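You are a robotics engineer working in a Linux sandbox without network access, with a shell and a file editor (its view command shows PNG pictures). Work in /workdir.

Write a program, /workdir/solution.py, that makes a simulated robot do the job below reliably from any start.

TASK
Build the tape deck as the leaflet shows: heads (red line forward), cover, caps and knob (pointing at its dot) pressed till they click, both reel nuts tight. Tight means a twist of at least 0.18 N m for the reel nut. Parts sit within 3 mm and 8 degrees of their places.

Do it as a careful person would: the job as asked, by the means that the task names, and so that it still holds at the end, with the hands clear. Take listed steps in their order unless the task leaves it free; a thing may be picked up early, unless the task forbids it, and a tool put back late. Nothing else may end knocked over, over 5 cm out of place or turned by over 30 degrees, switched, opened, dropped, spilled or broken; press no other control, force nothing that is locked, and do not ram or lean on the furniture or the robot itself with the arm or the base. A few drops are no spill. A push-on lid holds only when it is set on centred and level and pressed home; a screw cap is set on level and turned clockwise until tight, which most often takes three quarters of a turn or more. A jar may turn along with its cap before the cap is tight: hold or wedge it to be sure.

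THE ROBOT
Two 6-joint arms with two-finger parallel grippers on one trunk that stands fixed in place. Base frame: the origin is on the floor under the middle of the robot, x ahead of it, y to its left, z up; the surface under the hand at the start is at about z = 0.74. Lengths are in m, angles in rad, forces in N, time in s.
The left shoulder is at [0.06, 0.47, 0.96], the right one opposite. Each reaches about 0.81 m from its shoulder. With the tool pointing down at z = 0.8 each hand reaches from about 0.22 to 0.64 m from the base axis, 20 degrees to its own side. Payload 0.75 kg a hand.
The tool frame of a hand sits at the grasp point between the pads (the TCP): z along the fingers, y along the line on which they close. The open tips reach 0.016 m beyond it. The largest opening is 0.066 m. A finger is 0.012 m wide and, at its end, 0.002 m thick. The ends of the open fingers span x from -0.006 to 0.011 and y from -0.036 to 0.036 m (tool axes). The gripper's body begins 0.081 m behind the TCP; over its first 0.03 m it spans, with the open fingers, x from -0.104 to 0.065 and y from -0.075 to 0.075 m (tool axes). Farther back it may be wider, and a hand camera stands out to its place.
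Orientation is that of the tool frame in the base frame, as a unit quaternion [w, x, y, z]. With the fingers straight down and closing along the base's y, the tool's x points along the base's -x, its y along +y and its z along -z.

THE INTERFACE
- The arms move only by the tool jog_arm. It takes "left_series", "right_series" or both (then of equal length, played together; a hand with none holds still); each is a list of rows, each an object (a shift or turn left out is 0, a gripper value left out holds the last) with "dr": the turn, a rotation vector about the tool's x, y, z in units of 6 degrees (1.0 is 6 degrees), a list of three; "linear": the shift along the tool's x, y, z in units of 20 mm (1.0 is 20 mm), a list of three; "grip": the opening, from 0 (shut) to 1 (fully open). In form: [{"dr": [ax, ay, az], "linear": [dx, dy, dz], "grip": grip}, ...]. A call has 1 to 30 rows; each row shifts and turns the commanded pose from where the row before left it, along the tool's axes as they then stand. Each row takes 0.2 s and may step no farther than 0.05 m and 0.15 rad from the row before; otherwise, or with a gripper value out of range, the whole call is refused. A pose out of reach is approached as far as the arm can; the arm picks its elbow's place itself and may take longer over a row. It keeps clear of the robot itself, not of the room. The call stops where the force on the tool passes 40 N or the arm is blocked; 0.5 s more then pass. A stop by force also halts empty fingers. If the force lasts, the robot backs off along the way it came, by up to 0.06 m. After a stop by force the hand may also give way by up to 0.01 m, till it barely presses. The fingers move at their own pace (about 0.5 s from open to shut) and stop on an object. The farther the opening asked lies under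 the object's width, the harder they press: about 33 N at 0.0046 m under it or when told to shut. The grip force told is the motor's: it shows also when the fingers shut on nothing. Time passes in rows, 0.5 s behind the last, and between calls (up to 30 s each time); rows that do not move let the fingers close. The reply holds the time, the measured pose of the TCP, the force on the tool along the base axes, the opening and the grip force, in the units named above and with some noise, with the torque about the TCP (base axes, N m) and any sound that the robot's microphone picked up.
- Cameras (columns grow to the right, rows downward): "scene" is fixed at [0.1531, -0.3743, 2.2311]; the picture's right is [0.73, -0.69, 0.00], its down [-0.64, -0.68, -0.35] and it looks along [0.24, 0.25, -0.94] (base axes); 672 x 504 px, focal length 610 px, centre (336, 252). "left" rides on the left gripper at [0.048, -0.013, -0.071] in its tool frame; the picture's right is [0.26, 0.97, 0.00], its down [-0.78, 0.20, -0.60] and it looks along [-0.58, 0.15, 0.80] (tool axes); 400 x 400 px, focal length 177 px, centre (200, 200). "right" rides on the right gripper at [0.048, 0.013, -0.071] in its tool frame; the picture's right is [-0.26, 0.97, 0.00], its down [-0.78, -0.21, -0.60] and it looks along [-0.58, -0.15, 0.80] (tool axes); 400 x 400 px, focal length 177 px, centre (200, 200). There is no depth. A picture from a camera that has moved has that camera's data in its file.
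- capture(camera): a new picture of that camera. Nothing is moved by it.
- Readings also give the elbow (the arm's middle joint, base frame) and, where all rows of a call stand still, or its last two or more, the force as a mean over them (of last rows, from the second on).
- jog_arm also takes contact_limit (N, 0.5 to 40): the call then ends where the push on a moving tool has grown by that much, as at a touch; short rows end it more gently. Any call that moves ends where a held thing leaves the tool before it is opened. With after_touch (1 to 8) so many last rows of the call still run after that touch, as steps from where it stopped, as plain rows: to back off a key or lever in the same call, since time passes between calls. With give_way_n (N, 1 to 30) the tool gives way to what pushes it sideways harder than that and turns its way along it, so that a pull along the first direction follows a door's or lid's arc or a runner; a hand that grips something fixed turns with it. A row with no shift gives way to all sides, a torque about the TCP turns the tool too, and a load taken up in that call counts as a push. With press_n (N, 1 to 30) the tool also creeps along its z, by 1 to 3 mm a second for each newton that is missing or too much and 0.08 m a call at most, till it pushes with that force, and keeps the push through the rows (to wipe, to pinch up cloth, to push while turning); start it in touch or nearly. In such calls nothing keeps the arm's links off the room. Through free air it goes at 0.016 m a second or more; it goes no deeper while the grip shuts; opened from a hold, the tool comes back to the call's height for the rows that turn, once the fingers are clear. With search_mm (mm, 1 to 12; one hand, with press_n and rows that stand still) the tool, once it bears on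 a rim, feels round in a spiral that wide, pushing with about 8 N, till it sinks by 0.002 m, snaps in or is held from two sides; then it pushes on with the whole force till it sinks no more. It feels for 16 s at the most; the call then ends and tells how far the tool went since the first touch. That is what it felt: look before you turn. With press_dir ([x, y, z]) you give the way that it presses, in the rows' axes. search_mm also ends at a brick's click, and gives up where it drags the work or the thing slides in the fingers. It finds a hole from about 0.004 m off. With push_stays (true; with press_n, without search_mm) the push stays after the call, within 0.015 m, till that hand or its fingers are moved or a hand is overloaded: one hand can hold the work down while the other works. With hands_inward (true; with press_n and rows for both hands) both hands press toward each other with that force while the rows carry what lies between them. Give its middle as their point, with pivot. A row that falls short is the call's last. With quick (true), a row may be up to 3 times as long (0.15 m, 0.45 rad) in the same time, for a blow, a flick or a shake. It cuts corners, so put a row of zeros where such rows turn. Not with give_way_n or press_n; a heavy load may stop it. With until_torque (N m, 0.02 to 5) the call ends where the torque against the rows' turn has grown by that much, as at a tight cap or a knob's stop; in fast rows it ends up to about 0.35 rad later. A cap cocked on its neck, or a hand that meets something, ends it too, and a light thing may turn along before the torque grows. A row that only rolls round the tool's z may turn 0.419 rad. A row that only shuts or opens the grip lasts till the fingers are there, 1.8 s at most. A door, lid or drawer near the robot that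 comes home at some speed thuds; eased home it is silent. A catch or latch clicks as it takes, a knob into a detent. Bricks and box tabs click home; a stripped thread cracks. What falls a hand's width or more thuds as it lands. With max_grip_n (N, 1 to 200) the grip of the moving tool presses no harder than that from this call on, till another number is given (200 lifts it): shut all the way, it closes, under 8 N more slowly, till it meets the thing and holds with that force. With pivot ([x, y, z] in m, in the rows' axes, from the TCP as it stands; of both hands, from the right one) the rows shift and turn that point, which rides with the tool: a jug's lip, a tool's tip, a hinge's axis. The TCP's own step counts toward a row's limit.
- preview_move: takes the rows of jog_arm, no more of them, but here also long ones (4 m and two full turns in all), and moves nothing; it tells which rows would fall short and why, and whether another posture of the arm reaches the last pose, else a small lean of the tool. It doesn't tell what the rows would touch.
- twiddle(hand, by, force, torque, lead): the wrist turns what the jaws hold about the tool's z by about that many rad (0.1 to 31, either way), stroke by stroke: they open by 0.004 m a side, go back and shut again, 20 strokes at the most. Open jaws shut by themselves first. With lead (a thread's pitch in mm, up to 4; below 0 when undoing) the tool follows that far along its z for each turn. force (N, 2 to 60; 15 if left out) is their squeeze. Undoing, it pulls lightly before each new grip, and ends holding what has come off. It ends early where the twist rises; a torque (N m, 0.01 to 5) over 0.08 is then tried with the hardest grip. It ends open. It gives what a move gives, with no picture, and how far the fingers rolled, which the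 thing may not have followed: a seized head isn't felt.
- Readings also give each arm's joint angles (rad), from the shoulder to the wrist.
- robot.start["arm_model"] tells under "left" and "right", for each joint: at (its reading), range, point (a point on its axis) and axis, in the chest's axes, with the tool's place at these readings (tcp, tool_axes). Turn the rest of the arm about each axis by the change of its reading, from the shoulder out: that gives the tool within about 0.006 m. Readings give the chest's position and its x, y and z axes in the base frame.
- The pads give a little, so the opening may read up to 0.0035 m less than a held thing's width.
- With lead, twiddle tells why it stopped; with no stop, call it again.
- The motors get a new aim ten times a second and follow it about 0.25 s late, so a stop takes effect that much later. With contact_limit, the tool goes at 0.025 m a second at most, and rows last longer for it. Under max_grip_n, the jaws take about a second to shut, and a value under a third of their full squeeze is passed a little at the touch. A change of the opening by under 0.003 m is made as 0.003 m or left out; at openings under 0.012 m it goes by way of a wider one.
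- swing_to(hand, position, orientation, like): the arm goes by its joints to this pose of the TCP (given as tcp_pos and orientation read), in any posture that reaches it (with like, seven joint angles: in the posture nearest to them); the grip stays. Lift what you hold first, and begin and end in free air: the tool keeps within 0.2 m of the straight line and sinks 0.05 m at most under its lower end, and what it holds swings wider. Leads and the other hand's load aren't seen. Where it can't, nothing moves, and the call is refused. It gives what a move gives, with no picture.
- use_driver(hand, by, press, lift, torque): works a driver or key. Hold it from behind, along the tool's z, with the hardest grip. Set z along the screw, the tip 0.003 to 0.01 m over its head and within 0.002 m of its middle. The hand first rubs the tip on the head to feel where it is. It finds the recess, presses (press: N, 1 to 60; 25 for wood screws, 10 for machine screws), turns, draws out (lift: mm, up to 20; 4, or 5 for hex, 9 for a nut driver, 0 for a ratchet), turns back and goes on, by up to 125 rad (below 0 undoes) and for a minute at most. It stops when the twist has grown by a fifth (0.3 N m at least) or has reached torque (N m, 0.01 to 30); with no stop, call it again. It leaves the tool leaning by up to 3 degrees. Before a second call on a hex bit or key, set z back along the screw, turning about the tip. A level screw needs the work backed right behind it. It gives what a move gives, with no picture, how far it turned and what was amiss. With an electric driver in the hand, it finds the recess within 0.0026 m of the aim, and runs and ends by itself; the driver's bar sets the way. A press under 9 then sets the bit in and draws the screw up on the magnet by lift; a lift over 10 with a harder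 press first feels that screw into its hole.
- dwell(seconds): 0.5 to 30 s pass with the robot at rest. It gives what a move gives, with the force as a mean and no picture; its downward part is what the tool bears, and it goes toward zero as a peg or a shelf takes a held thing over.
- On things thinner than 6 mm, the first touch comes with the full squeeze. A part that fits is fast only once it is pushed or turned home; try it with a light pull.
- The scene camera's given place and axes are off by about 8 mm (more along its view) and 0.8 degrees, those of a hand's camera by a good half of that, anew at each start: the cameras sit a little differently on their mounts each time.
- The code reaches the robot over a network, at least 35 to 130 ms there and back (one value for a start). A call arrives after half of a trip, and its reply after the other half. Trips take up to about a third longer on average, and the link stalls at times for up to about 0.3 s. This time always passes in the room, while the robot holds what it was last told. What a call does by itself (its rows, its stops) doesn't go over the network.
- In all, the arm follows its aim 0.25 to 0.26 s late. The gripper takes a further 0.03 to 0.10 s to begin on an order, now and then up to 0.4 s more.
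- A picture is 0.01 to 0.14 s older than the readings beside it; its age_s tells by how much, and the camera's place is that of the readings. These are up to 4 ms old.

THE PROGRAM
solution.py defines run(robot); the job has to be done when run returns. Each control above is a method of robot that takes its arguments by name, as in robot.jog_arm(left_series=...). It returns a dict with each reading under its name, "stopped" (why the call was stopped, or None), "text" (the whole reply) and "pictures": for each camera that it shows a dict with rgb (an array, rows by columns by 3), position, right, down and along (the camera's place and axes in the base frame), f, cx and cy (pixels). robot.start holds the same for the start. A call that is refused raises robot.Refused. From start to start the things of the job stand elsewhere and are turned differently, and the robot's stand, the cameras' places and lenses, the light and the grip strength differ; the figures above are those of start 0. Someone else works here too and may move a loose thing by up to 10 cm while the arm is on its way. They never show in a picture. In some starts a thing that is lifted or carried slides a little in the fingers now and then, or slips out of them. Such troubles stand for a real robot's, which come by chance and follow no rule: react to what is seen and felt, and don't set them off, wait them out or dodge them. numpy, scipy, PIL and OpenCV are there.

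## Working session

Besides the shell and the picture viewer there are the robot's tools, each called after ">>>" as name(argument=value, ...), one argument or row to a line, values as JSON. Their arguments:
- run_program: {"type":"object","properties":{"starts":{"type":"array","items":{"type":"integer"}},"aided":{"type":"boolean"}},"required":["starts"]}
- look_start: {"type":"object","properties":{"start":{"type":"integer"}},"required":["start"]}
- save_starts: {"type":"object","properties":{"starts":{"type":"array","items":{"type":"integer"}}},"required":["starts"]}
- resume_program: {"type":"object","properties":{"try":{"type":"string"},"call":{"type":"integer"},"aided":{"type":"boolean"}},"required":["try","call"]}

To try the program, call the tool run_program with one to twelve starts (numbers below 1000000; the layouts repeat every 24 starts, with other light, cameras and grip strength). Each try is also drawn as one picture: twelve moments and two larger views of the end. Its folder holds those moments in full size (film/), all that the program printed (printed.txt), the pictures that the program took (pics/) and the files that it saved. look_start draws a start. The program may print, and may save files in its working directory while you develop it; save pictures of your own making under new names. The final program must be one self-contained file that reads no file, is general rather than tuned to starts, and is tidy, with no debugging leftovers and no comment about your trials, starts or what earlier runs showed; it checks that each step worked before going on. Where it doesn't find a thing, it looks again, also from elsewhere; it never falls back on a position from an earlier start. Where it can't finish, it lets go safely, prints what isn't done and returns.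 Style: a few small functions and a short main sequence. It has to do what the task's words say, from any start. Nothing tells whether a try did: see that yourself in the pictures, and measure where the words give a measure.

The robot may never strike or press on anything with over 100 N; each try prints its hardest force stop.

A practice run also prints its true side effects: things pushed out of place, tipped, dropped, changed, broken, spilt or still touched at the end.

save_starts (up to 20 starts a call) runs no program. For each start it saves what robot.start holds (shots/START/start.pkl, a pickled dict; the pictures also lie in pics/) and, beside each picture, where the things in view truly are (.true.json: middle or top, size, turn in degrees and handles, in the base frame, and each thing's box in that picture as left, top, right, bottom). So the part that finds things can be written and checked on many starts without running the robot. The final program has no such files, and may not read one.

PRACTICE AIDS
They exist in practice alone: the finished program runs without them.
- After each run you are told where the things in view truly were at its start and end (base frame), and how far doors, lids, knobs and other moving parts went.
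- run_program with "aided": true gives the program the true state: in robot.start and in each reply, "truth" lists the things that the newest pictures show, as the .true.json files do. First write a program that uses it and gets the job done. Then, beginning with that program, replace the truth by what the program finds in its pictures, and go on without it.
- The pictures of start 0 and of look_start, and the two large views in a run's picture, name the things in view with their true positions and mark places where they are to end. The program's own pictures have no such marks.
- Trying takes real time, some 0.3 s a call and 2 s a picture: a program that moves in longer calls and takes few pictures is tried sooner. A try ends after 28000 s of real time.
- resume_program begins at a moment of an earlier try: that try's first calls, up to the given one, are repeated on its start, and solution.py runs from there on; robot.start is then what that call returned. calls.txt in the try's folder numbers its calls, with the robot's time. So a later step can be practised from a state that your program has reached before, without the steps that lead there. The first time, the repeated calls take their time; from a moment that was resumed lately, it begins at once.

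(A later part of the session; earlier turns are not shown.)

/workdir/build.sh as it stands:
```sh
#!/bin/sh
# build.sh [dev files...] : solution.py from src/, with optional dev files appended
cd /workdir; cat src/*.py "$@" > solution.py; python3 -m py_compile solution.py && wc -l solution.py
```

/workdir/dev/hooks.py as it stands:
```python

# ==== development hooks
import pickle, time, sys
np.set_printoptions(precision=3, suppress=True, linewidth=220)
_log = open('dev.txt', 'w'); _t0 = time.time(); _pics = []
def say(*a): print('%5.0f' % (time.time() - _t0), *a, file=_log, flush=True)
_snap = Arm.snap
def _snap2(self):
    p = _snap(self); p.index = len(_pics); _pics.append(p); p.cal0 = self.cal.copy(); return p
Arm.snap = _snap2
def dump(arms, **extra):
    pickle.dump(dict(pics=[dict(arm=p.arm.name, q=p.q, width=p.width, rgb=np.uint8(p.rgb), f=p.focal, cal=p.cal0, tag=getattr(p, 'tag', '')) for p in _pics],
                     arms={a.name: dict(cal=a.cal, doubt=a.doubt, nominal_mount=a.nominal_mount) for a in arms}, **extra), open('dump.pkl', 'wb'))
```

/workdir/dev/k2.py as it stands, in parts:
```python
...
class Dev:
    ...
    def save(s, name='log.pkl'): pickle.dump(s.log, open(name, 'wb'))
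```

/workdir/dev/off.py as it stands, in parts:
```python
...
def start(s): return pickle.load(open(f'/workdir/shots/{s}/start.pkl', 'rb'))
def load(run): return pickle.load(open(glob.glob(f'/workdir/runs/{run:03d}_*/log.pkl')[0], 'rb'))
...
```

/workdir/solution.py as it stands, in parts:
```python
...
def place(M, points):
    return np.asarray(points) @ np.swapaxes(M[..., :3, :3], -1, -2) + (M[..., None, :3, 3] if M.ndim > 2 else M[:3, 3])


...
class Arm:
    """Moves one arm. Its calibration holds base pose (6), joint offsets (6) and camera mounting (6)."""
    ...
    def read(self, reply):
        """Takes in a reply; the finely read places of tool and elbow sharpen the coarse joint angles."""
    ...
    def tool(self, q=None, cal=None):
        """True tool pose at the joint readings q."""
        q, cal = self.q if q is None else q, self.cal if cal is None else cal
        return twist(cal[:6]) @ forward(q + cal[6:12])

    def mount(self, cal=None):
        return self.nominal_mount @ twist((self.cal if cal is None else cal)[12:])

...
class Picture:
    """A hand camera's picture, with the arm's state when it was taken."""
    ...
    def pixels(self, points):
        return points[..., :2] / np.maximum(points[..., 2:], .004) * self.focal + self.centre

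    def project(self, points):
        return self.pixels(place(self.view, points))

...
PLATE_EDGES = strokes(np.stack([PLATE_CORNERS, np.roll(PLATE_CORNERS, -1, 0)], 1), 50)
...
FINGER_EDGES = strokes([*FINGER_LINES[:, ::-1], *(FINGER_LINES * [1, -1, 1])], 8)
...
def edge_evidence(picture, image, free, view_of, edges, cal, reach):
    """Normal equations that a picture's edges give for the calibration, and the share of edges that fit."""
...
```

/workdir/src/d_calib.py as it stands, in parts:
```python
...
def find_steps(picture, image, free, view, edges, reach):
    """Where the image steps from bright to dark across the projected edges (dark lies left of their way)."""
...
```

>>> run_program(
  starts=[0,1,2,5,9,11,14,16,17,18,20,23],
)

```text
start 0: the program crashed; ended at 133 s after 81 calls; force stops 0; side effects: none; picture: runs/013_start0/film.png
truly, at the start (base frame, m): reel table middle [0.741, 0.374, 0.748], turned -113.0 degrees; full reel middle [0.616, 0.223, 0.782], turned -111.0 degrees; reel table middle [0.706, -0.46, 0.748], turned 24.0 degrees; empty reel middle [0.657, -0.338, 0.782], turned -74.0 degrees; roller spacer middle [0.42, 0.411, 0.745], turned 127.0 degrees; guide roller middle [0.515, -0.505, 0.747], turned 16.0 degrees; roller spacer middle [0.323, 0.211, 0.745], turned 29.0 degrees; guide roller middle [0.621, -0.542, 0.747], turned 34.0 degrees; roller spacer middle [0.354, -0.005, 0.745], turned -122.0 degrees; pinch roller middle [0.335, -0.172, 0.747], turned 154.0 degrees; reel nut middle [0.34, -0.444, 0.749], turned 143.0 degrees; reel nut middle [0.455, -0.489, 0.749], turned -178.0 degrees; roller cap middle [0.362, -0.257, 0.746], turned -94.0 degrees; roller cap middle [0.431, -0.342, 0.758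], turned 74.0 degrees; roller cap middle [0.336, -0.38, 0.746], turned -114.0 degrees; erase head middle [0.523, 0.152, 0.75], turned -35.0 degrees
truly, at the end (base frame, m): reel table middle [0.741, 0.374, 0.748], turned -113.0 degrees; full reel middle [0.616, 0.223, 0.782], turned -111.0 degrees; reel table middle [0.706, -0.46, 0.748], turned 24.0 degrees; empty reel middle [0.657, -0.338, 0.782], turned -74.0 degrees; roller spacer middle [0.42, 0.411, 0.745], turned 127.0 degrees; guide roller middle [0.515, -0.505, 0.747], turned 16.0 degrees; roller spacer middle [0.323, 0.211, 0.745], turned 29.0 degrees; guide roller middle [0.621, -0.542, 0.747], turned 34.0 degrees; roller spacer middle [0.354, -0.005, 0.745], turned -122.0 degrees; pinch roller middle [0.335, -0.172, 0.747], turned 154.0 degrees; reel nut middle [0.34, -0.444, 0.749], turned 143.0 degrees; reel nut middle [0.455, -0.489, 0.749], turned -178.0 degrees; roller cap middle [0.362, -0.257, 0.746], turned -94.0 degrees; roller cap middle [0.431, -0.342, 0.758], turned 74.0 degrees; roller cap middle [0.336, -0.38, 0.746], turned -114.0 degrees; erase head middle [0.523, 0.152, 0.75], turned -35.0 degrees
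Traceback (most recent call last):
  File "solution.py", line 510, in run
    pics = learn_arm(arm, room)
  File "solution.py", line 488, in learn_arm
    raise Trouble(f'the {arm.name} camera does not agree with its arm')
<run_path>.Trouble: the left camera does not agree with its arm

start 1: the program crashed; ended at 31 s after 18 calls; force stops 0; side effects: none; picture: runs/013_start1/film.png
truly, at the start (base frame, m): reel table middle [0.514, 0.316, 0.748], turned 149.0 degrees; full reel middle [0.651, 0.084, 0.782], turned -100.0 degrees; reel table middle [0.63, -0.673, 0.748], turned 99.0 degrees; empty reel middle [0.633, -0.529, 0.782], turned -44.0 degrees; roller spacer middle [0.548, 0.148, 0.745], turned 111.0 degrees; guide roller middle [0.322, -0.56, 0.747], turned -18.0 degrees; roller spacer middle [0.326, 0.082, 0.745], turned -132.0 degrees; guide roller middle [0.32, -0.363, 0.747], turned -38.0 degrees; roller spacer middle [0.505, -0.008, 0.745], turned -149.0 degrees; pinch roller middle [0.566, -0.414, 0.747], turned -79.0 degrees; reel nut middle [0.395, -0.633, 0.755], turned -119.0 degrees; reel nut middle [0.501, -0.657, 0.754], turned 176.0 degrees; roller cap middle [0.413, -0.432, 0.758], turned 32.0 degrees; roller cap middle [0.348, -0.43, 0.746], turned -135.0 degrees; roller cap middle [0.369, -0.511, 0.746], turned 91.0 degrees; erase head middle [0.495, 0.052, 0.758], turned -90.0 degrees
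truly, at the end (base frame, m): reel table middle [0.514, 0.316, 0.748], turned 149.0 degrees; full reel middle [0.651, 0.084, 0.782], turned -100.0 degrees; reel table middle [0.63, -0.673, 0.748], turned 99.0 degrees; empty reel middle [0.633, -0.529, 0.782], turned -44.0 degrees; roller spacer middle [0.548, 0.148, 0.745], turned 111.0 degrees; guide roller middle [0.322, -0.56, 0.747], turned -18.0 degrees; roller spacer middle [0.326, 0.082, 0.745], turned -132.0 degrees; guide roller middle [0.32, -0.363, 0.747], turned -38.0 degrees; roller spacer middle [0.505, -0.008, 0.745], turned -149.0 degrees; pinch roller middle [0.566, -0.414, 0.747], turned -79.0 degrees; reel nut middle [0.395, -0.633, 0.755], turned -119.0 degrees; reel nut middle [0.501, -0.657, 0.754], turned 176.0 degrees; roller cap middle [0.413, -0.432, 0.758], turned 32.0 degrees; erase head middle [0.495, 0.052, 0.758], turned -90.0 degrees; record head middle [0.644, 0.196, 0.75], turned 37.0 degrees; play head middle [0.495, 0.112, 0.758], turned -90.0 degrees
Traceback (most recent call last):
  File "solution.py", line 510, in run
    pics = learn_arm(arm, room)
  File "solution.py", line 488, in learn_arm
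    raise Trouble(f'the {arm.name} camera does not agree with its arm')
<run_path>.Trouble: the right camera does not agree with its arm

start 2: the program ran to its end; ended at 204 s after 126 calls; force stops 0; side effects: none; picture: runs/013_start2/film.png
truly, at the start (base frame, m): reel table middle [0.745, 0.431, 0.748], turned -26.0 degrees; full reel middle [0.753, 0.284, 0.782], turned -99.0 degrees; reel table middle [0.689, -0.449, 0.748], turned -106.0 degrees; empty reel middle [0.716, -0.311, 0.782], turned -60.0 degrees; roller spacer middle [0.5, 0.305, 0.757], turned 159.0 degrees; guide roller middle [0.377, -0.03, 0.747], turned 54.0 degrees; roller spacer middle [0.381, 0.196, 0.747], turned 173.0 degrees; guide roller middle [0.701, -0.208, 0.747], turned -115.0 degrees; roller spacer middle [0.601, 0.458, 0.745], turned -34.0 degrees; pinch roller middle [0.645, -0.516, 0.747], turned 138.0 degrees; reel nut middle [0.472, -0.455, 0.749], turned -113.0 degrees; reel nut middle [0.532, -0.504, 0.749], turned -162.0 degrees; roller cap middle [0.387, -0.289, 0.746], turned 178.0 degrees; roller cap middle [0.488, -0.285, 0.758], turned -171.0 degrees; roller cap middle [0.481, -0.319, 0.758], turned -165.0 degrees; erase head middle [0.465, 0.23, 0.758], turned -96.0 degrees
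truly, at the end (base frame, m): reel table middle [0.745, 0.431, 0.748], turned -26.0 degrees; full reel middle [0.753, 0.284, 0.782], turned -99.0 degrees; reel table middle [0.689, -0.449, 0.748], turned -106.0 degrees; empty reel middle [0.716, -0.311, 0.782], turned -60.0 degrees; roller spacer middle [0.5, 0.305, 0.757], turned 159.0 degrees; guide roller middle [0.377, -0.03, 0.747], turned 54.0 degrees; roller spacer middle [0.381, 0.196, 0.747], turned 173.0 degrees; guide roller middle [0.701, -0.208, 0.747], turned -115.0 degrees; roller spacer middle [0.601, 0.458, 0.745], turned -34.0 degrees; pinch roller middle [0.645, -0.516, 0.747], turned 138.0 degrees; reel nut middle [0.472, -0.455, 0.749], turned -113.0 degrees; reel nut middle [0.532, -0.504, 0.749], turned -162.0 degrees; roller cap middle [0.387, -0.289, 0.746], turned 178.0 degrees; roller cap middle [0.488, -0.285, 0.758], turned -171.0 degrees; roller cap middle [0.481, -0.319, 0.758], turned -165.0 degrees; erase head middle [0.465, 0.23, 0.758], turned -96.0 degrees

start 5: the program crashed; ended at 33 s after 18 calls; force stops 0; side effects: none; picture: runs/013_start5/film.png
truly, at the start (base frame, m): reel table middle [0.638, 0.33, 0.748], turned -172.0 degrees; full reel middle [0.554, 0.141, 0.782], turned -95.0 degrees; reel table middle [0.252, -0.605, 0.748], turned -113.0 degrees; empty reel middle [0.521, -0.441, 0.782], turned -83.0 degrees; roller spacer middle [0.512, 0.317, 0.745], turned 93.0 degrees; guide roller middle [0.446, -0.449, 0.753], turned 98.0 degrees; roller spacer middle [0.237, -0.171, 0.745], turned -53.0 degrees; guide roller middle [0.237, -0.42, 0.747], turned 5.0 degrees; roller spacer middle [0.502, 0.246, 0.745], turned -72.0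 degrees; pinch roller middle [0.347, -0.408, 0.759], turned 82.0 degrees; reel nut middle [0.395, -0.53, 0.761], turned 81.0 degrees; reel nut middle [0.471, -0.545, 0.749], turned -60.0 degrees; roller cap middle [0.272, -0.355, 0.746], turned 50.0 degrees; roller cap middle [0.344, -0.455, 0.758], turned -83.0 degrees; roller cap middle [0.24, -0.524, 0.746], turned -177.0 degrees; erase head middle [0.441, 0.073, 0.75], turned 171.0 degrees
truly, at the end (base frame, m): reel table middle [0.638, 0.33, 0.748], turned -172.0 degrees; full reel middle [0.554, 0.141, 0.782], turned -95.0 degrees; reel table middle [0.252, -0.605, 0.748], turned -113.0 degrees; empty reel middle [0.521, -0.441, 0.782], turned -83.0 degrees; roller spacer middle [0.512, 0.317, 0.745], turned 93.0 degrees; guide roller middle [0.446, -0.449, 0.753], turned 98.0 degrees; roller spacer middle [0.237, -0.171, 0.745], turned -53.0 degrees; guide roller middle [0.237, -0.42, 0.747], turned 5.0 degrees; roller spacer middle [0.502, 0.246, 0.745], turned -72.0 degrees; pinch roller middle [0.347, -0.408, 0.759], turned 82.0 degrees; reel nut middle [0.395, -0.53, 0.761], turned 81.0 degrees; reel nut middle [0.471, -0.545, 0.749], turned -60.0 degrees; roller cap middle [0.272, -0.355, 0.746], turned 50.0 degrees; roller cap middle [0.344, -0.455, 0.758], turned -83.0 degrees; roller cap middle [0.24, -0.524, 0.746], turned -177.0 degrees; erase head middle [0.441, 0.073, 0.75], turned 171.0 degrees
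Traceback (most recent call last):
  File "solution.py", line 510, in run
    pics = learn_arm(arm, room)
  File "solution.py", line 488, in learn_arm
    raise Trouble(f'the {arm.name} camera does not agree with its arm')
<run_path>.Trouble: the right camera does not agree with its arm

start 9: the program crashed; ended at 31 s after 18 calls; force stops 0; side effects: none; picture: runs/013_start9/film.png
truly, at the start (base frame, m): reel table middle [0.573, 0.247, 0.748], turned -98.0 degrees; full reel middle [0.655, 0.125, 0.782], turned -108.0 degrees; reel table middle [0.627, -0.592, 0.748], turned 5.0 degrees; empty reel middle [0.594, -0.435, 0.782], turned -99.0 degrees; roller spacer middle [0.447, 0.217, 0.745], turned -102.0 degrees; guide roller middle [0.454, -0.4, 0.759], turned 46.0 degrees; roller spacer middle [0.297, 0.287, 0.745], turned 177.0 degrees; guide roller middle [0.391, -0.634, 0.747], turned 172.0 degrees; roller spacer middle [0.475, 0.071, 0.745], turned 140.0 degrees; pinch roller middle [0.538, -0.537, 0.747], turned -171.0 degrees; reel nut middle [0.368, -0.584, 0.749], turned -120.0 degrees; reel nut middle [0.473, -0.534, 0.749], turned 141.0 degrees; roller cap middle [0.301, -0.363, 0.746], turned -101.0 degrees; roller cap middle [0.371, -0.434, 0.758], turned -92.0 degrees; roller cap middle [0.302, -0.41, 0.746], turned 31.0 degrees; erase head middle [0.528, 0.108, 0.75], turned -179.0 degrees
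truly, at the end (base frame, m): reel table middle [0.573, 0.247, 0.748], turned -98.0 degrees; full reel middle [0.655, 0.125, 0.782], turned -108.0 degrees; reel table middle [0.627, -0.592, 0.748], turned 5.0 degrees; empty reel middle [0.594, -0.435, 0.782], turned -99.0 degrees; roller spacer middle [0.447, 0.217, 0.745], turned -102.0 degrees; guide roller middle [0.454, -0.4, 0.759], turned 46.0 degrees; roller spacer middle [0.297, 0.287, 0.745], turned 177.0 degrees; guide roller middle [0.391, -0.634, 0.747], turned 172.0 degrees; roller spacer middle [0.475, 0.071, 0.745], turned 140.0 degrees; pinch roller middle [0.538, -0.537, 0.747], turned -171.0 degrees; reel nut middle [0.368, -0.584, 0.749], turned -120.0 degrees; reel nut middle [0.473, -0.534, 0.749], turned 141.0 degrees; roller cap middle [0.371, -0.434, 0.758], turned -92.0 degrees; erase head middle [0.528, 0.108, 0.75], turned -179.0 degrees; record head middle [0.475, 0.251, 0.75], turned -42.0 degrees; play head middle [0.399, 0.163, 0.758], turned -82.0 degrees
Traceback (most recent call last):
  File "solution.py", line 510, in run
    pics = learn_arm(arm, room)
  File "solution.py", line 488, in learn_arm
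    raise Trouble(f'the {arm.name} camera does not agree with its arm')
<run_path>.Trouble: the right camera does not agree with its arm

start 11: the program ran to its end; ended at 185 s after 117 calls; force stops 0; side effects: none; picture: runs/013_start11/film.png
truly, at the start (base frame, m): reel table middle [0.628, 0.335, 0.748], turned 29.0 degrees; full reel middle [0.626, 0.08, 0.782], turned -111.0 degrees; reel table middle [0.659, -0.709, 0.748], turned 23.0 degrees; empty reel middle [0.619, -0.486, 0.782], turned -64.0 degrees; roller spacer middle [0.569, 0.188, 0.745], turned 166.0 degrees; guide roller middle [0.694, -0.564, 0.747], turned 33.0 degrees; roller spacer middle [0.47, 0.273, 0.745], turned 152.0 degrees; guide roller middle [0.686, -0.439, 0.747], turned 101.0 degrees; roller spacer middle [0.327, -0.022, 0.745], turned 153.0 degrees; pinch roller middle [0.539, -0.607, 0.755], turned 29.0 degrees; reel nut middle [0.363, -0.619, 0.749], turned -152.0 degrees; reel nut middle [0.441, -0.684, 0.749], turned -81.0 degrees; roller cap middle [0.338, -0.349, 0.746], turned 44.0 degrees; roller cap middle [0.427, -0.487, 0.758], turned 71.0 degrees; roller cap middle [0.363, -0.493, 0.746], turned 20.0 degrees; erase head middle [0.549, 0.006, 0.75], turned -134.0 degrees
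truly, at the end (base frame, m): reel table middle [0.628, 0.335, 0.748], turned 29.0 degrees; full reel middle [0.626, 0.08, 0.782], turned -111.0 degrees; reel table middle [0.659, -0.709, 0.748], turned 23.0 degrees; empty reel middle [0.619, -0.486, 0.782], turned -64.0 degrees; roller spacer middle [0.569, 0.188, 0.745], turned 166.0 degrees; guide roller middle [0.694, -0.564, 0.747], turned 33.0 degrees; roller spacer middle [0.47, 0.273, 0.745], turned 152.0 degrees; guide roller middle [0.686, -0.439, 0.747], turned 101.0 degrees; roller spacer middle [0.327, -0.022, 0.745], turned 153.0 degrees; pinch roller middle [0.539, -0.607, 0.755], turned 29.0 degrees; reel nut middle [0.363, -0.619, 0.749], turned -152.0 degrees; reel nut middle [0.441, -0.684, 0.749], turned -81.0 degrees; roller cap middle [0.338, -0.349, 0.746], turned 44.0 degrees; roller cap middle [0.427, -0.487, 0.758], turned 71.0 degrees; roller cap middle [0.363, -0.493, 0.746], turned 20.0 degrees; erase head middle [0.549, 0.006, 0.75], turned -134.0 degrees

start 14: the program ran to its end; ended at 196 s after 126 calls; force stops 0; side effects: none; picture: runs/013_start14/film.png
truly, at the start (base frame, m): reel table middle [0.688, 0.336, 0.748], turned 55.0 degrees; full reel middle [0.523, 0.32, 0.782], turned -116.0 degrees; reel table middle [0.475, -0.472, 0.748], turned 90.0 degrees; empty reel middle [0.548, -0.288, 0.782], turned -69.0 degrees; roller spacer middle [0.615, 0.23, 0.745], turned 149.0 degrees; guide roller middle [0.609, -0.144, 0.747], turned 6.0 degrees; roller spacer middle [0.62, 0.109, 0.745], turned -125.0 degrees; guide roller middle [0.461, -0.367, 0.747], turned -30.0 degrees; roller spacer middle [0.377, 0.286, 0.747], turned 83.0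 degrees; pinch roller middle [0.417, -0.478, 0.747], turned -6.0 degrees; reel nut middle [0.379, -0.431, 0.754], turned 30.0 degrees; roller cap middle [0.229, -0.133, 0.746], turned 155.0 degrees; roller cap middle [0.236, -0.293, 0.746], turned -66.0 degrees; roller cap middle [0.23, -0.357, 0.746], turned -14.0 degrees; erase head middle [0.432, 0.237, 0.75], turned 89.0 degrees; record head middle [0.605, 0.313, 0.75], turned 11.0 degrees
truly, at the end (base frame, m): reel table middle [0.688, 0.336, 0.748], turned 55.0 degrees; full reel middle [0.523, 0.32, 0.782], turned -116.0 degrees; reel table middle [0.475, -0.472, 0.748], turned 90.0 degrees; empty reel middle [0.548, -0.288, 0.782], turned -69.0 degrees; roller spacer middle [0.615, 0.23, 0.745], turned 149.0 degrees; guide roller middle [0.609, -0.144, 0.747], turned 6.0 degrees; roller spacer middle [0.62, 0.109, 0.745], turned -125.0 degrees; guide roller middle [0.461, -0.367, 0.747], turned -30.0 degrees; roller spacer middle [0.377, 0.286, 0.747], turned 83.0 degrees; pinch roller middle [0.417, -0.478, 0.747], turned -6.0 degrees; reel nut middle [0.261, -0.446, 0.749], turned -118.0 degrees; reel nut middle [0.379, -0.431, 0.754], turned 30.0 degrees; roller cap middle [0.229, -0.133, 0.746], turned 155.0 degrees; roller cap middle [0.236, -0.293, 0.746], turned -66.0 degrees; roller cap middle [0.23, -0.357, 0.746], turned -14.0 degrees; erase head middle [0.432, 0.237, 0.75], turned 89.0 degrees

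start 16: the program crashed; ended at 131 s after 81 calls; force stops 0; side effects: none; picture: runs/013_start16/film.png
truly, at the start (base frame, m): reel table middle [0.631, 0.295, 0.748], turned -91.0 degrees; full reel middle [0.564, 0.186, 0.782], turned -102.0 degrees; reel table middle [0.715, -0.494, 0.748], turned -112.0 degrees; empty reel middle [0.544, -0.457, 0.782], turned -83.0 degrees; roller spacer middle [0.711, 0.212, 0.745], turned -9.0 degrees; guide roller middle [0.648, -0.207, 0.747], turned -26.0 degrees; roller spacer middle [0.422, 0.198, 0.757], turned 145.0 degrees; guide roller middle [0.33, -0.402, 0.753], turned 22.0 degrees; roller spacer middle [0.266, 0.18, 0.745], turned 175.0 degrees; pinch roller middle [0.509, -0.639, 0.747], turned 112.0 degrees; reel nut middle [0.396, -0.599, 0.754], turned -10.0 degrees; reel nut middle [0.498, -0.537, 0.749], turned -77.0 degrees; roller cap middle [0.303, -0.362, 0.746], turned 4.0 degrees; roller cap middle [0.278, -0.486, 0.746], turned 116.0 degrees; roller cap middle [0.319, -0.466, 0.746], turned 4.0 degrees; erase head middle [0.619, 0.086, 0.75], turned 80.0 degrees
truly, at the end (base frame, m): reel table middle [0.631, 0.295, 0.748], turned -91.0 degrees; full reel middle [0.564, 0.186, 0.782], turned -102.0 degrees; reel table middle [0.715, -0.494, 0.748], turned -112.0 degrees; empty reel middle [0.544, -0.457, 0.782], turned -83.0 degrees; roller spacer middle [0.711, 0.212, 0.745], turned -9.0 degrees; guide roller middle [0.648, -0.207, 0.747], turned -26.0 degrees; roller spacer middle [0.422, 0.198, 0.757], turned 145.0 degrees; guide roller middle [0.33, -0.402, 0.753], turned 22.0 degrees; roller spacer middle [0.266, 0.18, 0.745], turned 175.0 degrees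; pinch roller middle [0.509, -0.639, 0.747], turned 112.0 degrees; reel nut middle [0.396, -0.599, 0.754], turned -10.0 degrees; reel nut middle [0.498, -0.537, 0.749], turned -77.0 degrees; roller cap middle [0.303, -0.362, 0.746], turned 4.0 degrees; roller cap middle [0.278, -0.486, 0.746], turned 116.0 degrees; roller cap middle [0.319, -0.466, 0.746], turned 4.0 degrees; erase head middle [0.619, 0.086, 0.75], turned 80.0 degrees
Traceback (most recent call last):
  File "solution.py", line 510, in run
    pics = learn_arm(arm, room)
  File "solution.py", line 488, in learn_arm
    raise Trouble(f'the {arm.name} camera does not agree with its arm')
<run_path>.Trouble: the left camera does not agree with its arm

start 17: the program ran to its end; ended at 202 s after 125 calls; force stops 0; side effects: none; picture: runs/013_start17/film.png
truly, at the start (base frame, m): reel table middle [0.634, 0.353, 0.748], turned 153.0 degrees; full reel middle [0.583, 0.239, 0.782], turned -136.0 degrees; reel table middle [0.29, -0.308, 0.748], turned 108.0 degrees; empty reel middle [0.579, -0.343, 0.782], turned -63.0 degrees; roller spacer middle [0.397, 0.367, 0.745], turned 43.0 degrees; guide roller middle [0.641, -0.086, 0.747], turned 104.0 degrees; roller spacer middle [0.28, -0.077, 0.745], turned -41.0 degrees; guide roller middle [0.557, -0.425, 0.747], turned 36.0 degrees; roller spacer middle [0.333, 0.398, 0.745], turned -53.0 degrees; pinch roller middle [0.307, -0.388, 0.747], turned -12.0 degrees; reel nut middle [0.411, -0.445, 0.761], turned -151.0 degrees; reel nut middle [0.457, -0.505, 0.749], turned -50.0 degrees; roller cap middle [0.354, -0.282, 0.758], turned 46.0 degrees; roller cap middle [0.356, -0.324, 0.758], turned -129.0 degrees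; roller cap middle [0.328, -0.514, 0.746], turned 39.0 degrees; erase head middle [0.524, 0.155, 0.75], turned 97.0 degrees
truly, at the end (base frame, m): reel table middle [0.634, 0.353, 0.748], turned 153.0 degrees; full reel middle [0.583, 0.239, 0.782], turned -136.0 degrees; reel table middle [0.29, -0.308, 0.748], turned 108.0 degrees; empty reel middle [0.579, -0.343, 0.782], turned -63.0 degrees; roller spacer middle [0.397, 0.367, 0.745], turned 43.0 degrees; guide roller middle [0.641, -0.086, 0.747], turned 104.0 degrees; roller spacer middle [0.28, -0.077, 0.745], turned -41.0 degrees; guide roller middle [0.557, -0.425, 0.747], turned 36.0 degrees; roller spacer middle [0.333, 0.398, 0.745], turned -53.0 degrees; pinch roller middle [0.307, -0.388, 0.747], turned -12.0 degrees; reel nut middle [0.411, -0.445, 0.761], turned -151.0 degrees; reel nut middle [0.457, -0.505, 0.749], turned -50.0 degrees; roller cap middle [0.354, -0.282, 0.758], turned 46.0 degrees; roller cap middle [0.356, -0.324, 0.758], turned -129.0 degrees; roller cap middle [0.328, -0.514, 0.746], turned 39.0 degrees; erase head middle [0.524, 0.155, 0.75], turned 97.0 degrees

start 18: the program crashed; ended at 32 s after 18 calls; force stops 0; side effects: none; picture: runs/013_start18/film.png
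truly, at the start (base frame, m): reel table middle [0.234, 0.23, 0.748], turned -143.0 degrees; full reel middle [0.527, 0.177, 0.782], turned -106.0 degrees; reel table middle [0.553, -0.597, 0.748], turned 83.0 degrees; empty reel middle [0.582, -0.398, 0.782], turned -91.0 degrees; roller spacer middle [0.345, 0.245, 0.757], turned 77.0 degrees; guide roller middle [0.563, -0.311, 0.747], turned 68.0 degrees; roller spacer middle [0.37, 0.384, 0.745], turned -76.0 degrees; guide roller middle [0.304, -0.382, 0.752], turned 123.0 degrees; roller spacer middle [0.677, 0.225, 0.745], turned 164.0 degrees; pinch roller middle [0.369, -0.582, 0.747], turned -128.0 degrees; reel nut middle [0.245, -0.524, 0.749], turned 147.0 degrees; reel nut middle [0.438, -0.526, 0.756], turned 124.0 degrees; roller cap middle [0.254, -0.285, 0.746], turned -62.0 degrees; roller cap middle [0.348, -0.39, 0.758], turned -95.0 degrees; roller cap middle [0.326, -0.468, 0.758], turned -138.0 degrees; erase head middle [0.382, 0.146, 0.758], turned -88.0 degrees
truly, at the end (base frame, m): reel table middle [0.234, 0.23, 0.748], turned -143.0 degrees; full reel middle [0.527, 0.177, 0.782], turned -106.0 degrees; reel table middle [0.553, -0.597, 0.748], turned 83.0 degrees; empty reel middle [0.582, -0.398, 0.782], turned -91.0 degrees; roller spacer middle [0.345, 0.245, 0.757], turned 77.0 degrees; guide roller middle [0.563, -0.311, 0.747], turned 68.0 degrees; roller spacer middle [0.37, 0.384, 0.745], turned -76.0 degrees; guide roller middle [0.304, -0.382, 0.752], turned 123.0 degrees; roller spacer middle [0.677, 0.225, 0.745], turned 164.0 degrees; pinch roller middle [0.369, -0.582, 0.747], turned -128.0 degrees; reel nut middle [0.245, -0.524, 0.749], turned 147.0 degrees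; reel nut middle [0.438, -0.526, 0.756], turned 124.0 degrees; roller cap middle [0.254, -0.285, 0.746], turned -62.0 degrees; roller cap middle [0.348, -0.39, 0.758], turned -95.0 degrees; roller cap middle [0.326, -0.468, 0.758], turned -138.0 degrees; erase head middle [0.382, 0.146, 0.758], turned -88.0 degrees
Traceback (most recent call last):
  File "solution.py", line 510, in run
    pics = learn_arm(arm, room)
  File "solution.py", line 488, in learn_arm
    raise Trouble(f'the {arm.name} camera does not agree with its arm')
<run_path>.Trouble: the right camera does not agree with its arm

start 20: the program crashed; ended at 32 s after 18 calls; force stops 0; side effects: none; picture: runs/013_start20/film.png
truly, at the start (base frame, m): reel table middle [0.531, 0.272, 0.748], turned -78.0 degrees; full reel middle [0.682, 0.094, 0.782], turned -108.0 degrees; reel table middle [0.65, -0.669, 0.748], turned -169.0 degrees; empty reel middle [0.615, -0.487, 0.782], turned -70.0 degrees; roller spacer middle [0.368, 0.099, 0.745], turned 157.0 degrees; guide roller middle [0.659, -0.412, 0.747], turned 28.0 degrees; roller spacer middle [0.552, 0.332, 0.745], turned -42.0 degrees; guide roller middle [0.576, -0.694, 0.747], turned 154.0 degrees; roller spacer middle [0.607, 0.302, 0.745], turned 6.0 degrees; pinch roller middle [0.486, -0.664, 0.747], turned 121.0 degrees; reel nut middle [0.38, -0.605, 0.761], turned -116.0 degrees; reel nut middle [0.543, -0.589, 0.749], turned 179.0 degrees; roller cap middle [0.441, -0.433, 0.758], turned 154.0 degrees; roller cap middle [0.4, -0.474, 0.758], turned -89.0 degrees; roller cap middle [0.374, -0.539, 0.758], turned -136.0 degrees; erase head middle [0.482, 0.046, 0.758], turned -88.0 degrees
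truly, at the end (base frame, m): reel table middle [0.531, 0.272, 0.748], turned -78.0 degrees; full reel middle [0.682, 0.094, 0.782], turned -108.0 degrees; reel table middle [0.65, -0.669, 0.748], turned -169.0 degrees; empty reel middle [0.615, -0.487, 0.782], turned -70.0 degrees; roller spacer middle [0.368, 0.099, 0.745], turned 157.0 degrees; guide roller middle [0.659, -0.412, 0.747], turned 28.0 degrees; roller spacer middle [0.552, 0.332, 0.745], turned -42.0 degrees; guide roller middle [0.576, -0.694, 0.747], turned 154.0 degrees; roller spacer middle [0.607, 0.302, 0.745], turned 6.0 degrees; pinch roller middle [0.486, -0.664, 0.747], turned 121.0 degrees; reel nut middle [0.38, -0.605, 0.761], turned -116.0 degrees; reel nut middle [0.543, -0.589, 0.749], turned 179.0 degrees; roller cap middle [0.441, -0.433, 0.758], turned 154.0 degrees; roller cap middle [0.4, -0.474, 0.758], turned -89.0 degrees; roller cap middle [0.374, -0.539, 0.758], turned -136.0 degrees; erase head middle [0.482, 0.046, 0.758], turned -88.0 degrees
Traceback (most recent call last):
  File "solution.py", line 510, in run
    pics = learn_arm(arm, room)
  File "solution.py", line 488, in learn_arm
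    raise Trouble(f'the {arm.name} camera does not agree with its arm')
<run_path>.Trouble: the right camera does not agree with its arm

start 23: the program crashed; ended at 132 s after 81 calls; force stops 0; side effects: none; picture: runs/013_start23/film.png
truly, at the start (base frame, m): reel table middle [0.725, 0.359, 0.748], turned 104.0 degrees; full reel middle [0.63, 0.19, 0.782], turned -130.0 degrees; reel table middle [0.575, -0.504, 0.748], turned 83.0 degrees; empty reel middle [0.615, -0.385, 0.782], turned -65.0 degrees; roller spacer middle [0.357, -0.041, 0.745], turned 140.0 degrees; guide roller middle [0.522, -0.372, 0.753], turned 76.0 degrees; guide roller middle [0.658, -0.311, 0.747], turned -47.0 degrees; roller spacer middle [0.336, -0.147, 0.745], turned 66.0 degrees; pinch roller middle [0.342, -0.471, 0.747], turned 90.0 degrees; reel nut middle [0.422, -0.536, 0.754], turned -2.0 degrees; reel nut middle [0.495, -0.566, 0.749], turned 145.0 degrees; roller cap middle [0.353, -0.295, 0.746], turned 47.0 degrees; roller cap middle [0.366, -0.414, 0.746], turned 173.0 degrees; roller cap middle [0.465, -0.469, 0.758], turned 108.0 degrees; erase head middle [0.544, 0.124, 0.75], turned 28.0 degrees; record head middle [0.56, 0.272, 0.75], turned -69.0 degrees
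truly, at the end (base frame, m): reel table middle [0.725, 0.359, 0.748], turned 104.0 degrees; full reel middle [0.63, 0.19, 0.782], turned -130.0 degrees; reel table middle [0.575, -0.504, 0.748], turned 83.0 degrees; empty reel middle [0.615, -0.385, 0.782], turned -65.0 degrees; roller spacer middle [0.357, -0.041, 0.745], turned 140.0 degrees; guide roller middle [0.522, -0.372, 0.753], turned 76.0 degrees; roller spacer middle [0.336, -0.147, 0.745], turned 66.0 degrees; pinch roller middle [0.342, -0.471, 0.747], turned 90.0 degrees; reel nut middle [0.422, -0.536, 0.754], turned -2.0 degrees; reel nut middle [0.495, -0.566, 0.749], turned 145.0 degrees; roller cap middle [0.353, -0.295, 0.746], turned 47.0 degrees; roller cap middle [0.366, -0.414, 0.746], turned 173.0 degrees; roller cap middle [0.465, -0.469, 0.758], turned 108.0 degrees; record head middle [0.56, 0.272, 0.75], turned -69.0 degrees; play head middle [0.458, 0.231, 0.758], turned -89.0 degrees; head cover middle [0.389, 0.445, 0.758], turned -1.0 degrees
Traceback (most recent call last):
  File "solution.py", line 510, in run
    pics = learn_arm(arm, room)
  File "solution.py", line 488, in learn_arm
    raise Trouble(f'the {arm.name} camera does not agree with its arm')
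<run_path>.Trouble: the left camera does not agree with its arm
```

```bash
cd /workdir; for d in runs/013*; do echo $d $(grep -E '^deck|clock' $d/dev.txt); done; cat runs/013_start0/dev.txt runs/013_start9/dev.txt| grep -E 'settle|sd'
```

```text
runs/013_start0 deck [ 0.528 -0.046 0.814] 102 clock 100.2
runs/013_start1 26 clock 30.6
runs/013_start11 deck [ 0.53 -0.211 0.816] deck [ 0.534 -0.201 0.812] 130 clock 99.7
runs/013_start14 deck [ 0.426 -0.005 0.813] deck [ 0.422 -0.001 0.815] 130 clock 98.8
runs/013_start16 deck [ 0.469 -0.151 0.814] 92 clock 100.5
runs/013_start17 deck [ 0.472 -0.047 0.814] deck [ 0.475 -0.053 0.814] 131 clock 103.8
runs/013_start18 26 clock 32.0
runs/013_start2 deck [ 0.589 -0.014 0.814] deck [0.578 0.006 0.812] 135 clock 106.0
runs/013_start20 27 clock 31.7
runs/013_start23 deck [ 0.513 -0.086 0.813] 94 clock 101.7
runs/013_start5 28 clock 33.0
runs/013_start9 20 clock 30.9
   50    sd [1.874 1.085 1.387 3.257 2.615 3.843]
   51 settle [ 2.4 -3.1 -0.2] [0.7 0.3 2.6] [-0.4 -0.   0.8] [-0.6  0.3 -0.3] [-0.7  0.3 -0.4] [ 1.  -1.3  0.8] [0.8 0.1 0. ] [-0.8  1.1  0.6] [ 0.7 -1.2 -0.4]
   60    sd [0.202 2.283 1.377 2.405 3.836 2.659]
   61 settle [1.6 1.3 3.4] [-0.4 -0.4  1.9] [-0.7 -0.7  0.9] [-0.7  0.3  0.9] [ 0.   0.5 -1. ] [-0.1  0.5 -1.5] [-1.6 -0.2 -1.5] [0.2 0.4 0.6] [1.3 1.2 1.8]
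   71    sd [1.93  2.723 1.849 3.048 1.748 4.089]
   71 settle [1.6 5.  4.1] [-0.1 -1.8 -0.9] [-0.8  1.9 -0.2] [ 0.3 -0.6 -1.4] [ 0.6 -0.2  1.2] [0.7 0.7 0.4] [-0.  -0.9  0.4] [-0.6  0.4  0. ] [ 0.5 -0.6  0. ]
```

```bash
cd /workdir
cat > dev/o.py <<'E'
import os,glob,json,pickle,time,sys,copy
from PIL import Image
for _f in sorted(glob.glob('/workdir/src/*.py')): exec(compile(open(_f).read(),_f,'exec'))
np.set_printoptions(precision=3, suppress=True, linewidth=220)
def say(*a): print(*a)
class FakeRobot:
    def __init__(s,n): s.start=pickle.load(open(f'/workdir/shots/{n%24}/start.pkl','rb'))
def loadrun(run,start=None,own=False):
    d=glob.glob(f'/workdir/runs/{run:03d}_start{"*" if start is None else start}')[0] if isinstance(run,int) else run
    D=pickle.load(open(d+'/dump.pkl','rb')); n=int(d.split('start')[-1].split('_')[0]); arms={}
    for k,v in D['arms'].items():
        a=arms[k]=Arm(FakeRobot(n),k); a.cal,a.doubt,a.nominal_mount=v['cal'],v['doubt'],v['nominal_mount']
    pics=[]
    for i,p in enumerate(D['pics']):
        a=arms[p['arm']]; a.q,a.width=p['q'],p['width']; c=a.cal
        if own: a.cal=p['cal']
        P=Picture(a,dict(rgb=p['rgb'],f=p['f'],cx=200,cy=200)); P.tag=p['tag']; P.index=i; P.cal0=p['cal']; pics.append(P); a.cal=c
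    return arms,pics,D
def truth(n): return json.load(open(glob.glob(f'/workdir/shots/{n%24}/pics/*scene*.true.json')[0]))['things']
def montage(ims, cols, name='/tmp/m.png'):
    h = max(i.shape[0] for i in ims); w = max(i.shape[1] for i in ims)
    W = np.zeros((h * ((len(ims) + cols - 1) // cols), w * cols, 3), np.uint8)
    for k, i in enumerate(ims): W[k // cols * h:k // cols * h + i.shape[0], k % cols * w:k % cols * w + i.shape[1]] = i
    Image.fromarray(W).save(name)
def overlay(p,pts=(),k=1,text='',centre=None,rad=None,size=200,gamma=1):
    if centre is None: A=np.array([[k,0,(k-1)/2],[0,k,(k-1)/2.]]); n=int(400*k)
    else:
        Y=place(p.view,np.array(centre)); u=p.pixels(Y); k=size/2/(rad/norm(Y)*p.focal*(norm(Y)/Y[2])**1.5); n=size; A=np.array([[k,0,n/2-k*u[0]],[0,k,n/2-k*u[1]]])
    im=cv2.warpAffine(255*(p.rgb/255)**gamma,A,(n,n),flags=cv2.INTER_CUBIC).clip(0,255).astype(np.uint8)
    for X,c in zip(pts,[(255,0,255),(0,255,255),(0,255,0),(255,255,0)]*20):
        X=np.asarray(X)
        if not len(X): continue
        uv=X if X.shape[-1]==2 else p.project(X)
        for u in np.clip(uv@A[:,:2].T+A[:,2],-99,3000): cv2.circle(im,np.int32(u*16),11,c,-1,cv2.LINE_AA,4)
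    cv2.putText(im,str(text),(3,13),0,.45,(255,255,0),1); return im
E
cat > /tmp/a.py <<'E'
exec(open('/workdir/dev/o.py').read())
ims=[]
for s in (0,1,5,9,16,18,20,23,2,11):
    arms,pics,D=loadrun(13,s); h=pics[-1].arm; P=[p for p in pics if p.arm is h and p.tag=='']; 
    f=[edge_evidence(p,p.rgb.min(2),p.free,lambda c:inv(h.tool(p.q,c)@h.mount(c)),PLATE_EDGES,h.cal,2)[2] for p in P]
    b=np.max([p.rgb.mean(2) for p in P],0); g=edge_evidence(P[0],b,np.ones_like(b),lambda c:inv(h.mount(c)),FINGER_EDGES,h.cal,2)[2]
    print(s,h.name,np.round(f,2),round(g,2),np.round(h.cal[6:]*1e3,1))
    if s in (0,1,5,9,18,20): 
        for i in (0,int(np.argmin(f))): ims.append(overlay(P[i],[PLATE_EDGES[0],P[i].pixels(place(inv(h.mount()),FINGER_EDGES[0]))],text=f'{s} {i}'))
montage(ims,4)
E
python3 /tmp/a.py
```

```text
0 left [0.66 0.75 0.93 0.68 0.59 0.41 0.77 0.84] 0.81 [-0.  -2.5  5.3  8.9 -5.  -4.1 -5.5 -4.4 -0.1 -6.8 -3.7  7.7]
1 right [0.58 0.56 0.5  0.53 0.39 0.68 0.33 0.43] 0.88 [ -0.    5.4  -7.9  26.7 -20.2  66.3  -1.1  -2.5  -2.6  -1.1   4.9  -4.1]
5 right [0.56 0.59 0.71 0.31 0.45 0.57 0.78 0.54] 0.67 [ -0.    1.2  -3.7  59.5 -30.8  40.8   2.6  -0.6  -7.   -5.6   8.6  -3. ]
9 right [0.64 0.66 0.35 0.64 0.62 0.62 0.45 0.61] 0.85 [  0.    3.5   0.  -80.6 -26.7 -40.5   2.9   2.2  -6.8   2.1  -1.6 -13. ]
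16 left [0.53 0.77 0.62 0.54 0.4  0.58 0.57 0.71] 0.77 [  0.    2.8 -14.8 -62.9  -0.  -26.4   6.   -0.1  -7.7  -2.4  -4.5   3.1]
18 right [0.56 0.52 0.53 0.61 0.31 0.61 0.68 0.57] 0.83 [ -0.    3.1   3.8  48.3 -27.2  83.7  -4.7  -1.6  -6.2   3.3   0.3  -4.7]
20 right [0.61 0.64 0.58 0.73 0.52 0.38 0.62 0.39] 0.5 [ 0.   0.1 -2.8 -1.5  3.6  5.  -0.1  0.4 -0.7 -0.2 -1.  -7.6]
23 left [0.59 0.52 0.5  0.28 0.27 0.4  0.6  0.24] 0.73 [-0.   4.1 -0.1 37.6 -0.1 95.   2.7 -2.9  3.4  2.6 -8.2  0.3]
2 left [0.86 0.84 0.63 0.68 0.52 0.64 0.65 0.84] 0.79 [ -0.    4.9   5.   31.8  -8.7 -45.7  -2.   -1.1  16.3  -5.9  -3.1   5.6]
11 left [0.53 0.73 0.63 0.72 0.79 0.72 0.79 0.46] 0.77 [ -0.   15.3 -18.5   1.7 -21.6  66.3   3.6  -1.5  -4.    8.1   4.4   4.5]
```

View /tmp/m.png

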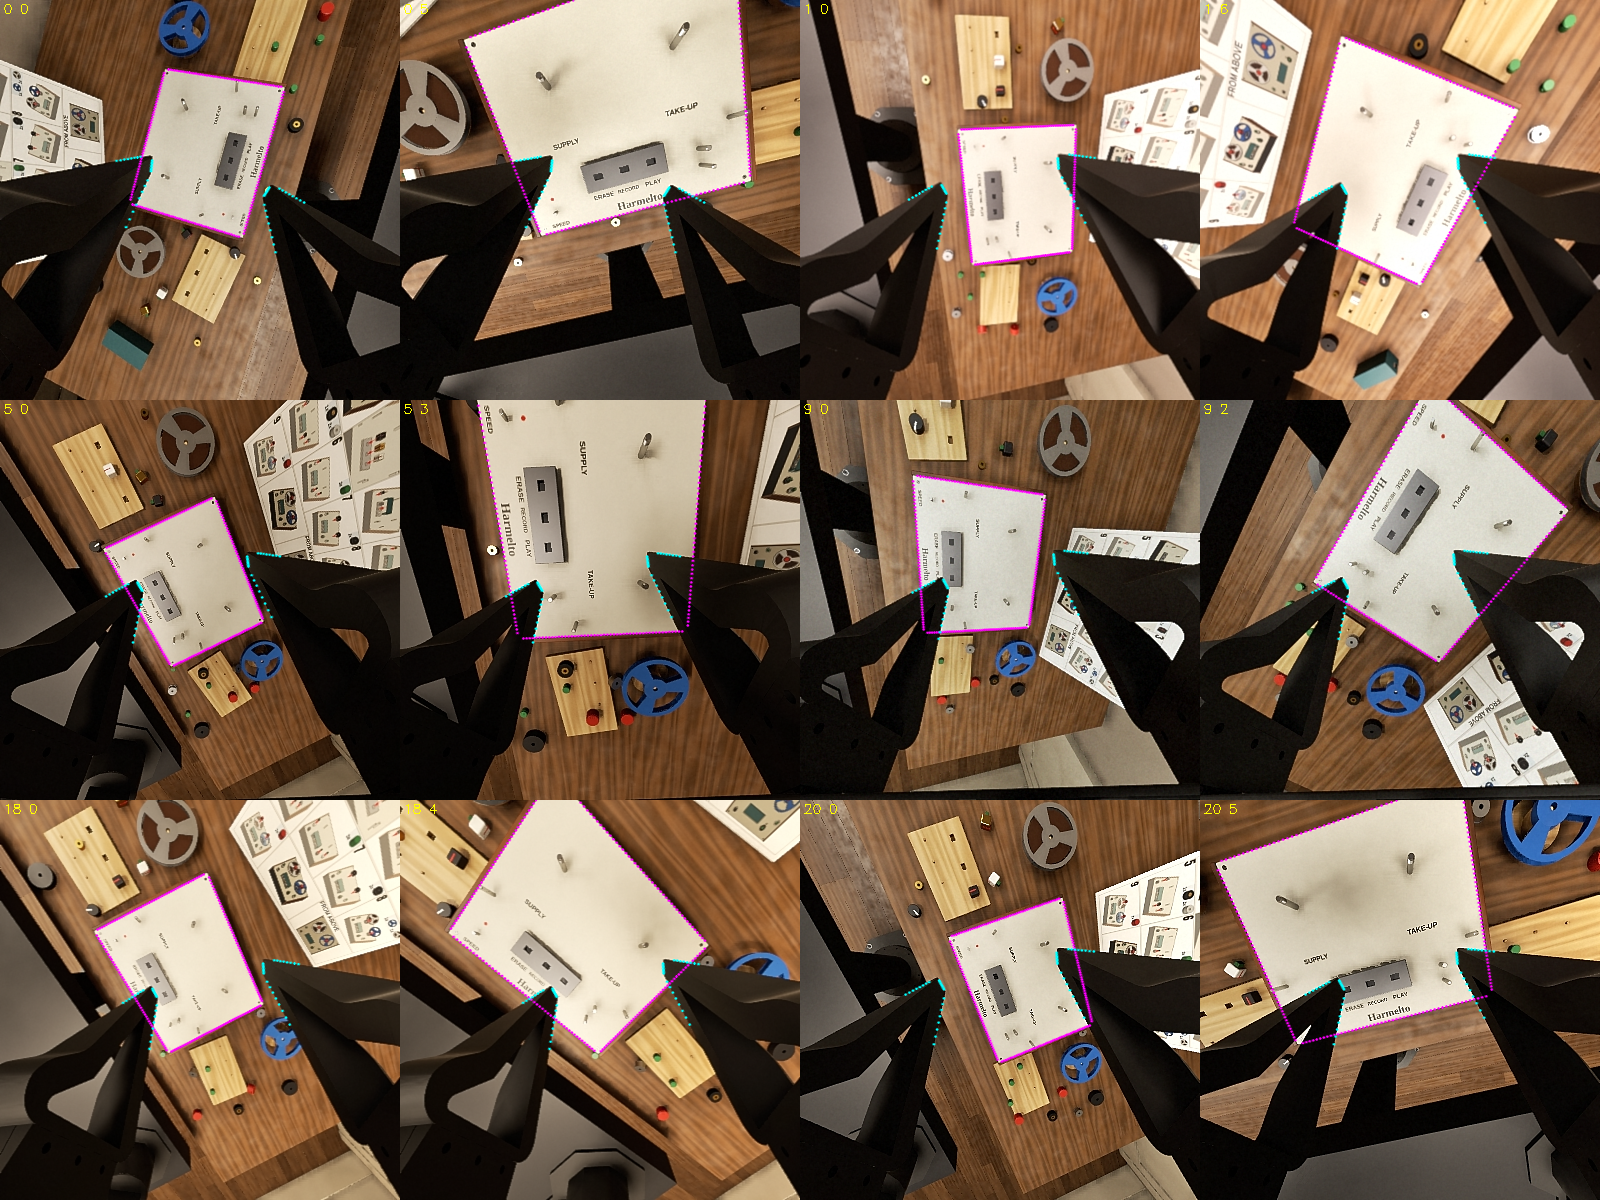

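```bash
cd /workdir; cat > /tmp/a.py <<'E'
exec(open('/workdir/dev/o.py').read())
for s in (0,1,5,9,18,20,23,2):
    arms,pics,D=loadrun(13,s); h=pics[-1].arm; P=[p for p in pics if p.arm is h and p.tag=='']; o=[]
    for p in P:
        g,f,n,seen=find_steps(p,p.rgb.min(2),p.free,p.view,PLATE_EDGES,3); e=((f-p.project(PLATE_EDGES[0]))*n).sum(1)
        o.append('%d/%d['%(g.sum(),seen.sum())+' '.join('%.1f'%np.median(e[i*50:i*50+50][g[i*50:i*50+50]]) if g[i*50:i*50+50].sum()>3 else '-' for i in range(4))+']')
    print(s,P[0].focal,*o)
E
python3 /tmp/a.py
```

```text
0 176.6 117/176[0.1 -0.1 -0.0 0.0] 117/155[0.0 0.4 0.0 -0.2] 148/159[0.1 0.0 -0.0 0.0] 72/106[-0.2 - -0.0 -0.1] 96/162[0.1 0.1 -0.1 -] 56/129[-0.3 0.1 0.3 -0.1] 123/160[-0.0 0.1 - -0.0] 125/146[0.2 -0.2 -0.2 0.4]
1 176.6 112/175[0.1 0.0 0.2 0.3] 104/172[-0.0 0.2 0.3 -0.0] 67/150[-0.1 0.1 0.3 -0.2] 62/116[0.1 -0.1 - -] 59/166[0.1 - - -0.2] 100/142[-0.4 -0.1 0.3 -0.1] 53/155[0.2 0.1 -0.2 0.0] 69/151[- -0.0 - 0.0]
5 176.6 97/182[0.0 -0.2 -0.0 -0.0] 98/148[-0.1 0.0 0.3 0.1] 108/152[0.1 0.0 -0.0 -0.0] 31/102[0.0 0.1 0.3 -] 71/154[-0.1 - 0.3 -0.5] 78/135[0.0 0.0 0.0 -0.0] 121/153[-0.0 -0.1 0.0 -0.0] 92/147[0.3 -0.1 - 0.1]
9 176.6 115/172[0.2 0.0 -0.1 -0.1] 103/151[0.0 -0.0 -0.0 0.1] 45/150[-0.1 0.1 - -0.2] 61/101[-0.2 -0.2 0.4 -] 96/155[0.1 -0.0 - -0.1] 92/148[0.0 0.2 - -0.1] 63/150[-0.1 -0.2 0.3 -] 90/146[- -0.0 -0.1 0.0]
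18 176.6 107/181[0.3 0.1 0.3 0.0] 82/155[-0.0 - 0.2 -0.1] 90/161[-0.2 0.2 0.3 -0.4] 65/106[0.0 -0.1 -0.1 -] 49/160[0.0 - - -] 102/163[-0.0 0.0 -0.1 -0.0] 106/154[0.1 -0.1 - -0.1] 93/157[-0.0 -0.3 0.2 0.1]
20 176.6 98/161[-0.0 0.0 - -0.0] 91/158[0.0 -0.0 -0.1 -0.0] 87/149[-0.1 0.0 -0.0 -0.0] 78/105[-0.1 -0.1 0.4 -] 90/163[0.3 -0.0 -0.1 -0.0] 51/138[-0.2 0.3 - -] 85/152[-0.2 -0.1 0.3 -0.1] 60/147[0.3 0.0 - -0.0]
23 176.6 113/187[0.0 0.3 0.0 -0.1] 83/158[-0.0 0.0 0.1 0.0] 83/164[-0.1 -0.2 -0.0 0.2] 39/131[-0.3 -0.5 0.4 0.3] 49/159[0.3 - -0.1 -] 60/152[0.5 0.1 -0.2 -0.4] 90/149[-0.1 -0.0 - -0.0] 40/167[0.0 0.1 - -0.4]
2 176.6 174/200[0.1 -0.4 -0.0 0.3] 150/176[-0.1 0.0 0.3 0.0] 106/162[-0.1 0.1 0.3 0.0] 74/111[0.0 - -0.2 0.1] 93/166[0.3 - -0.1 -0.1] 73/117[-0.1 0.2 -0.0 -0.2] 104/157[-0.0 0.1 0.1 -0.1] 139/165[0.0 0.1 -0.0 -0.2]
```

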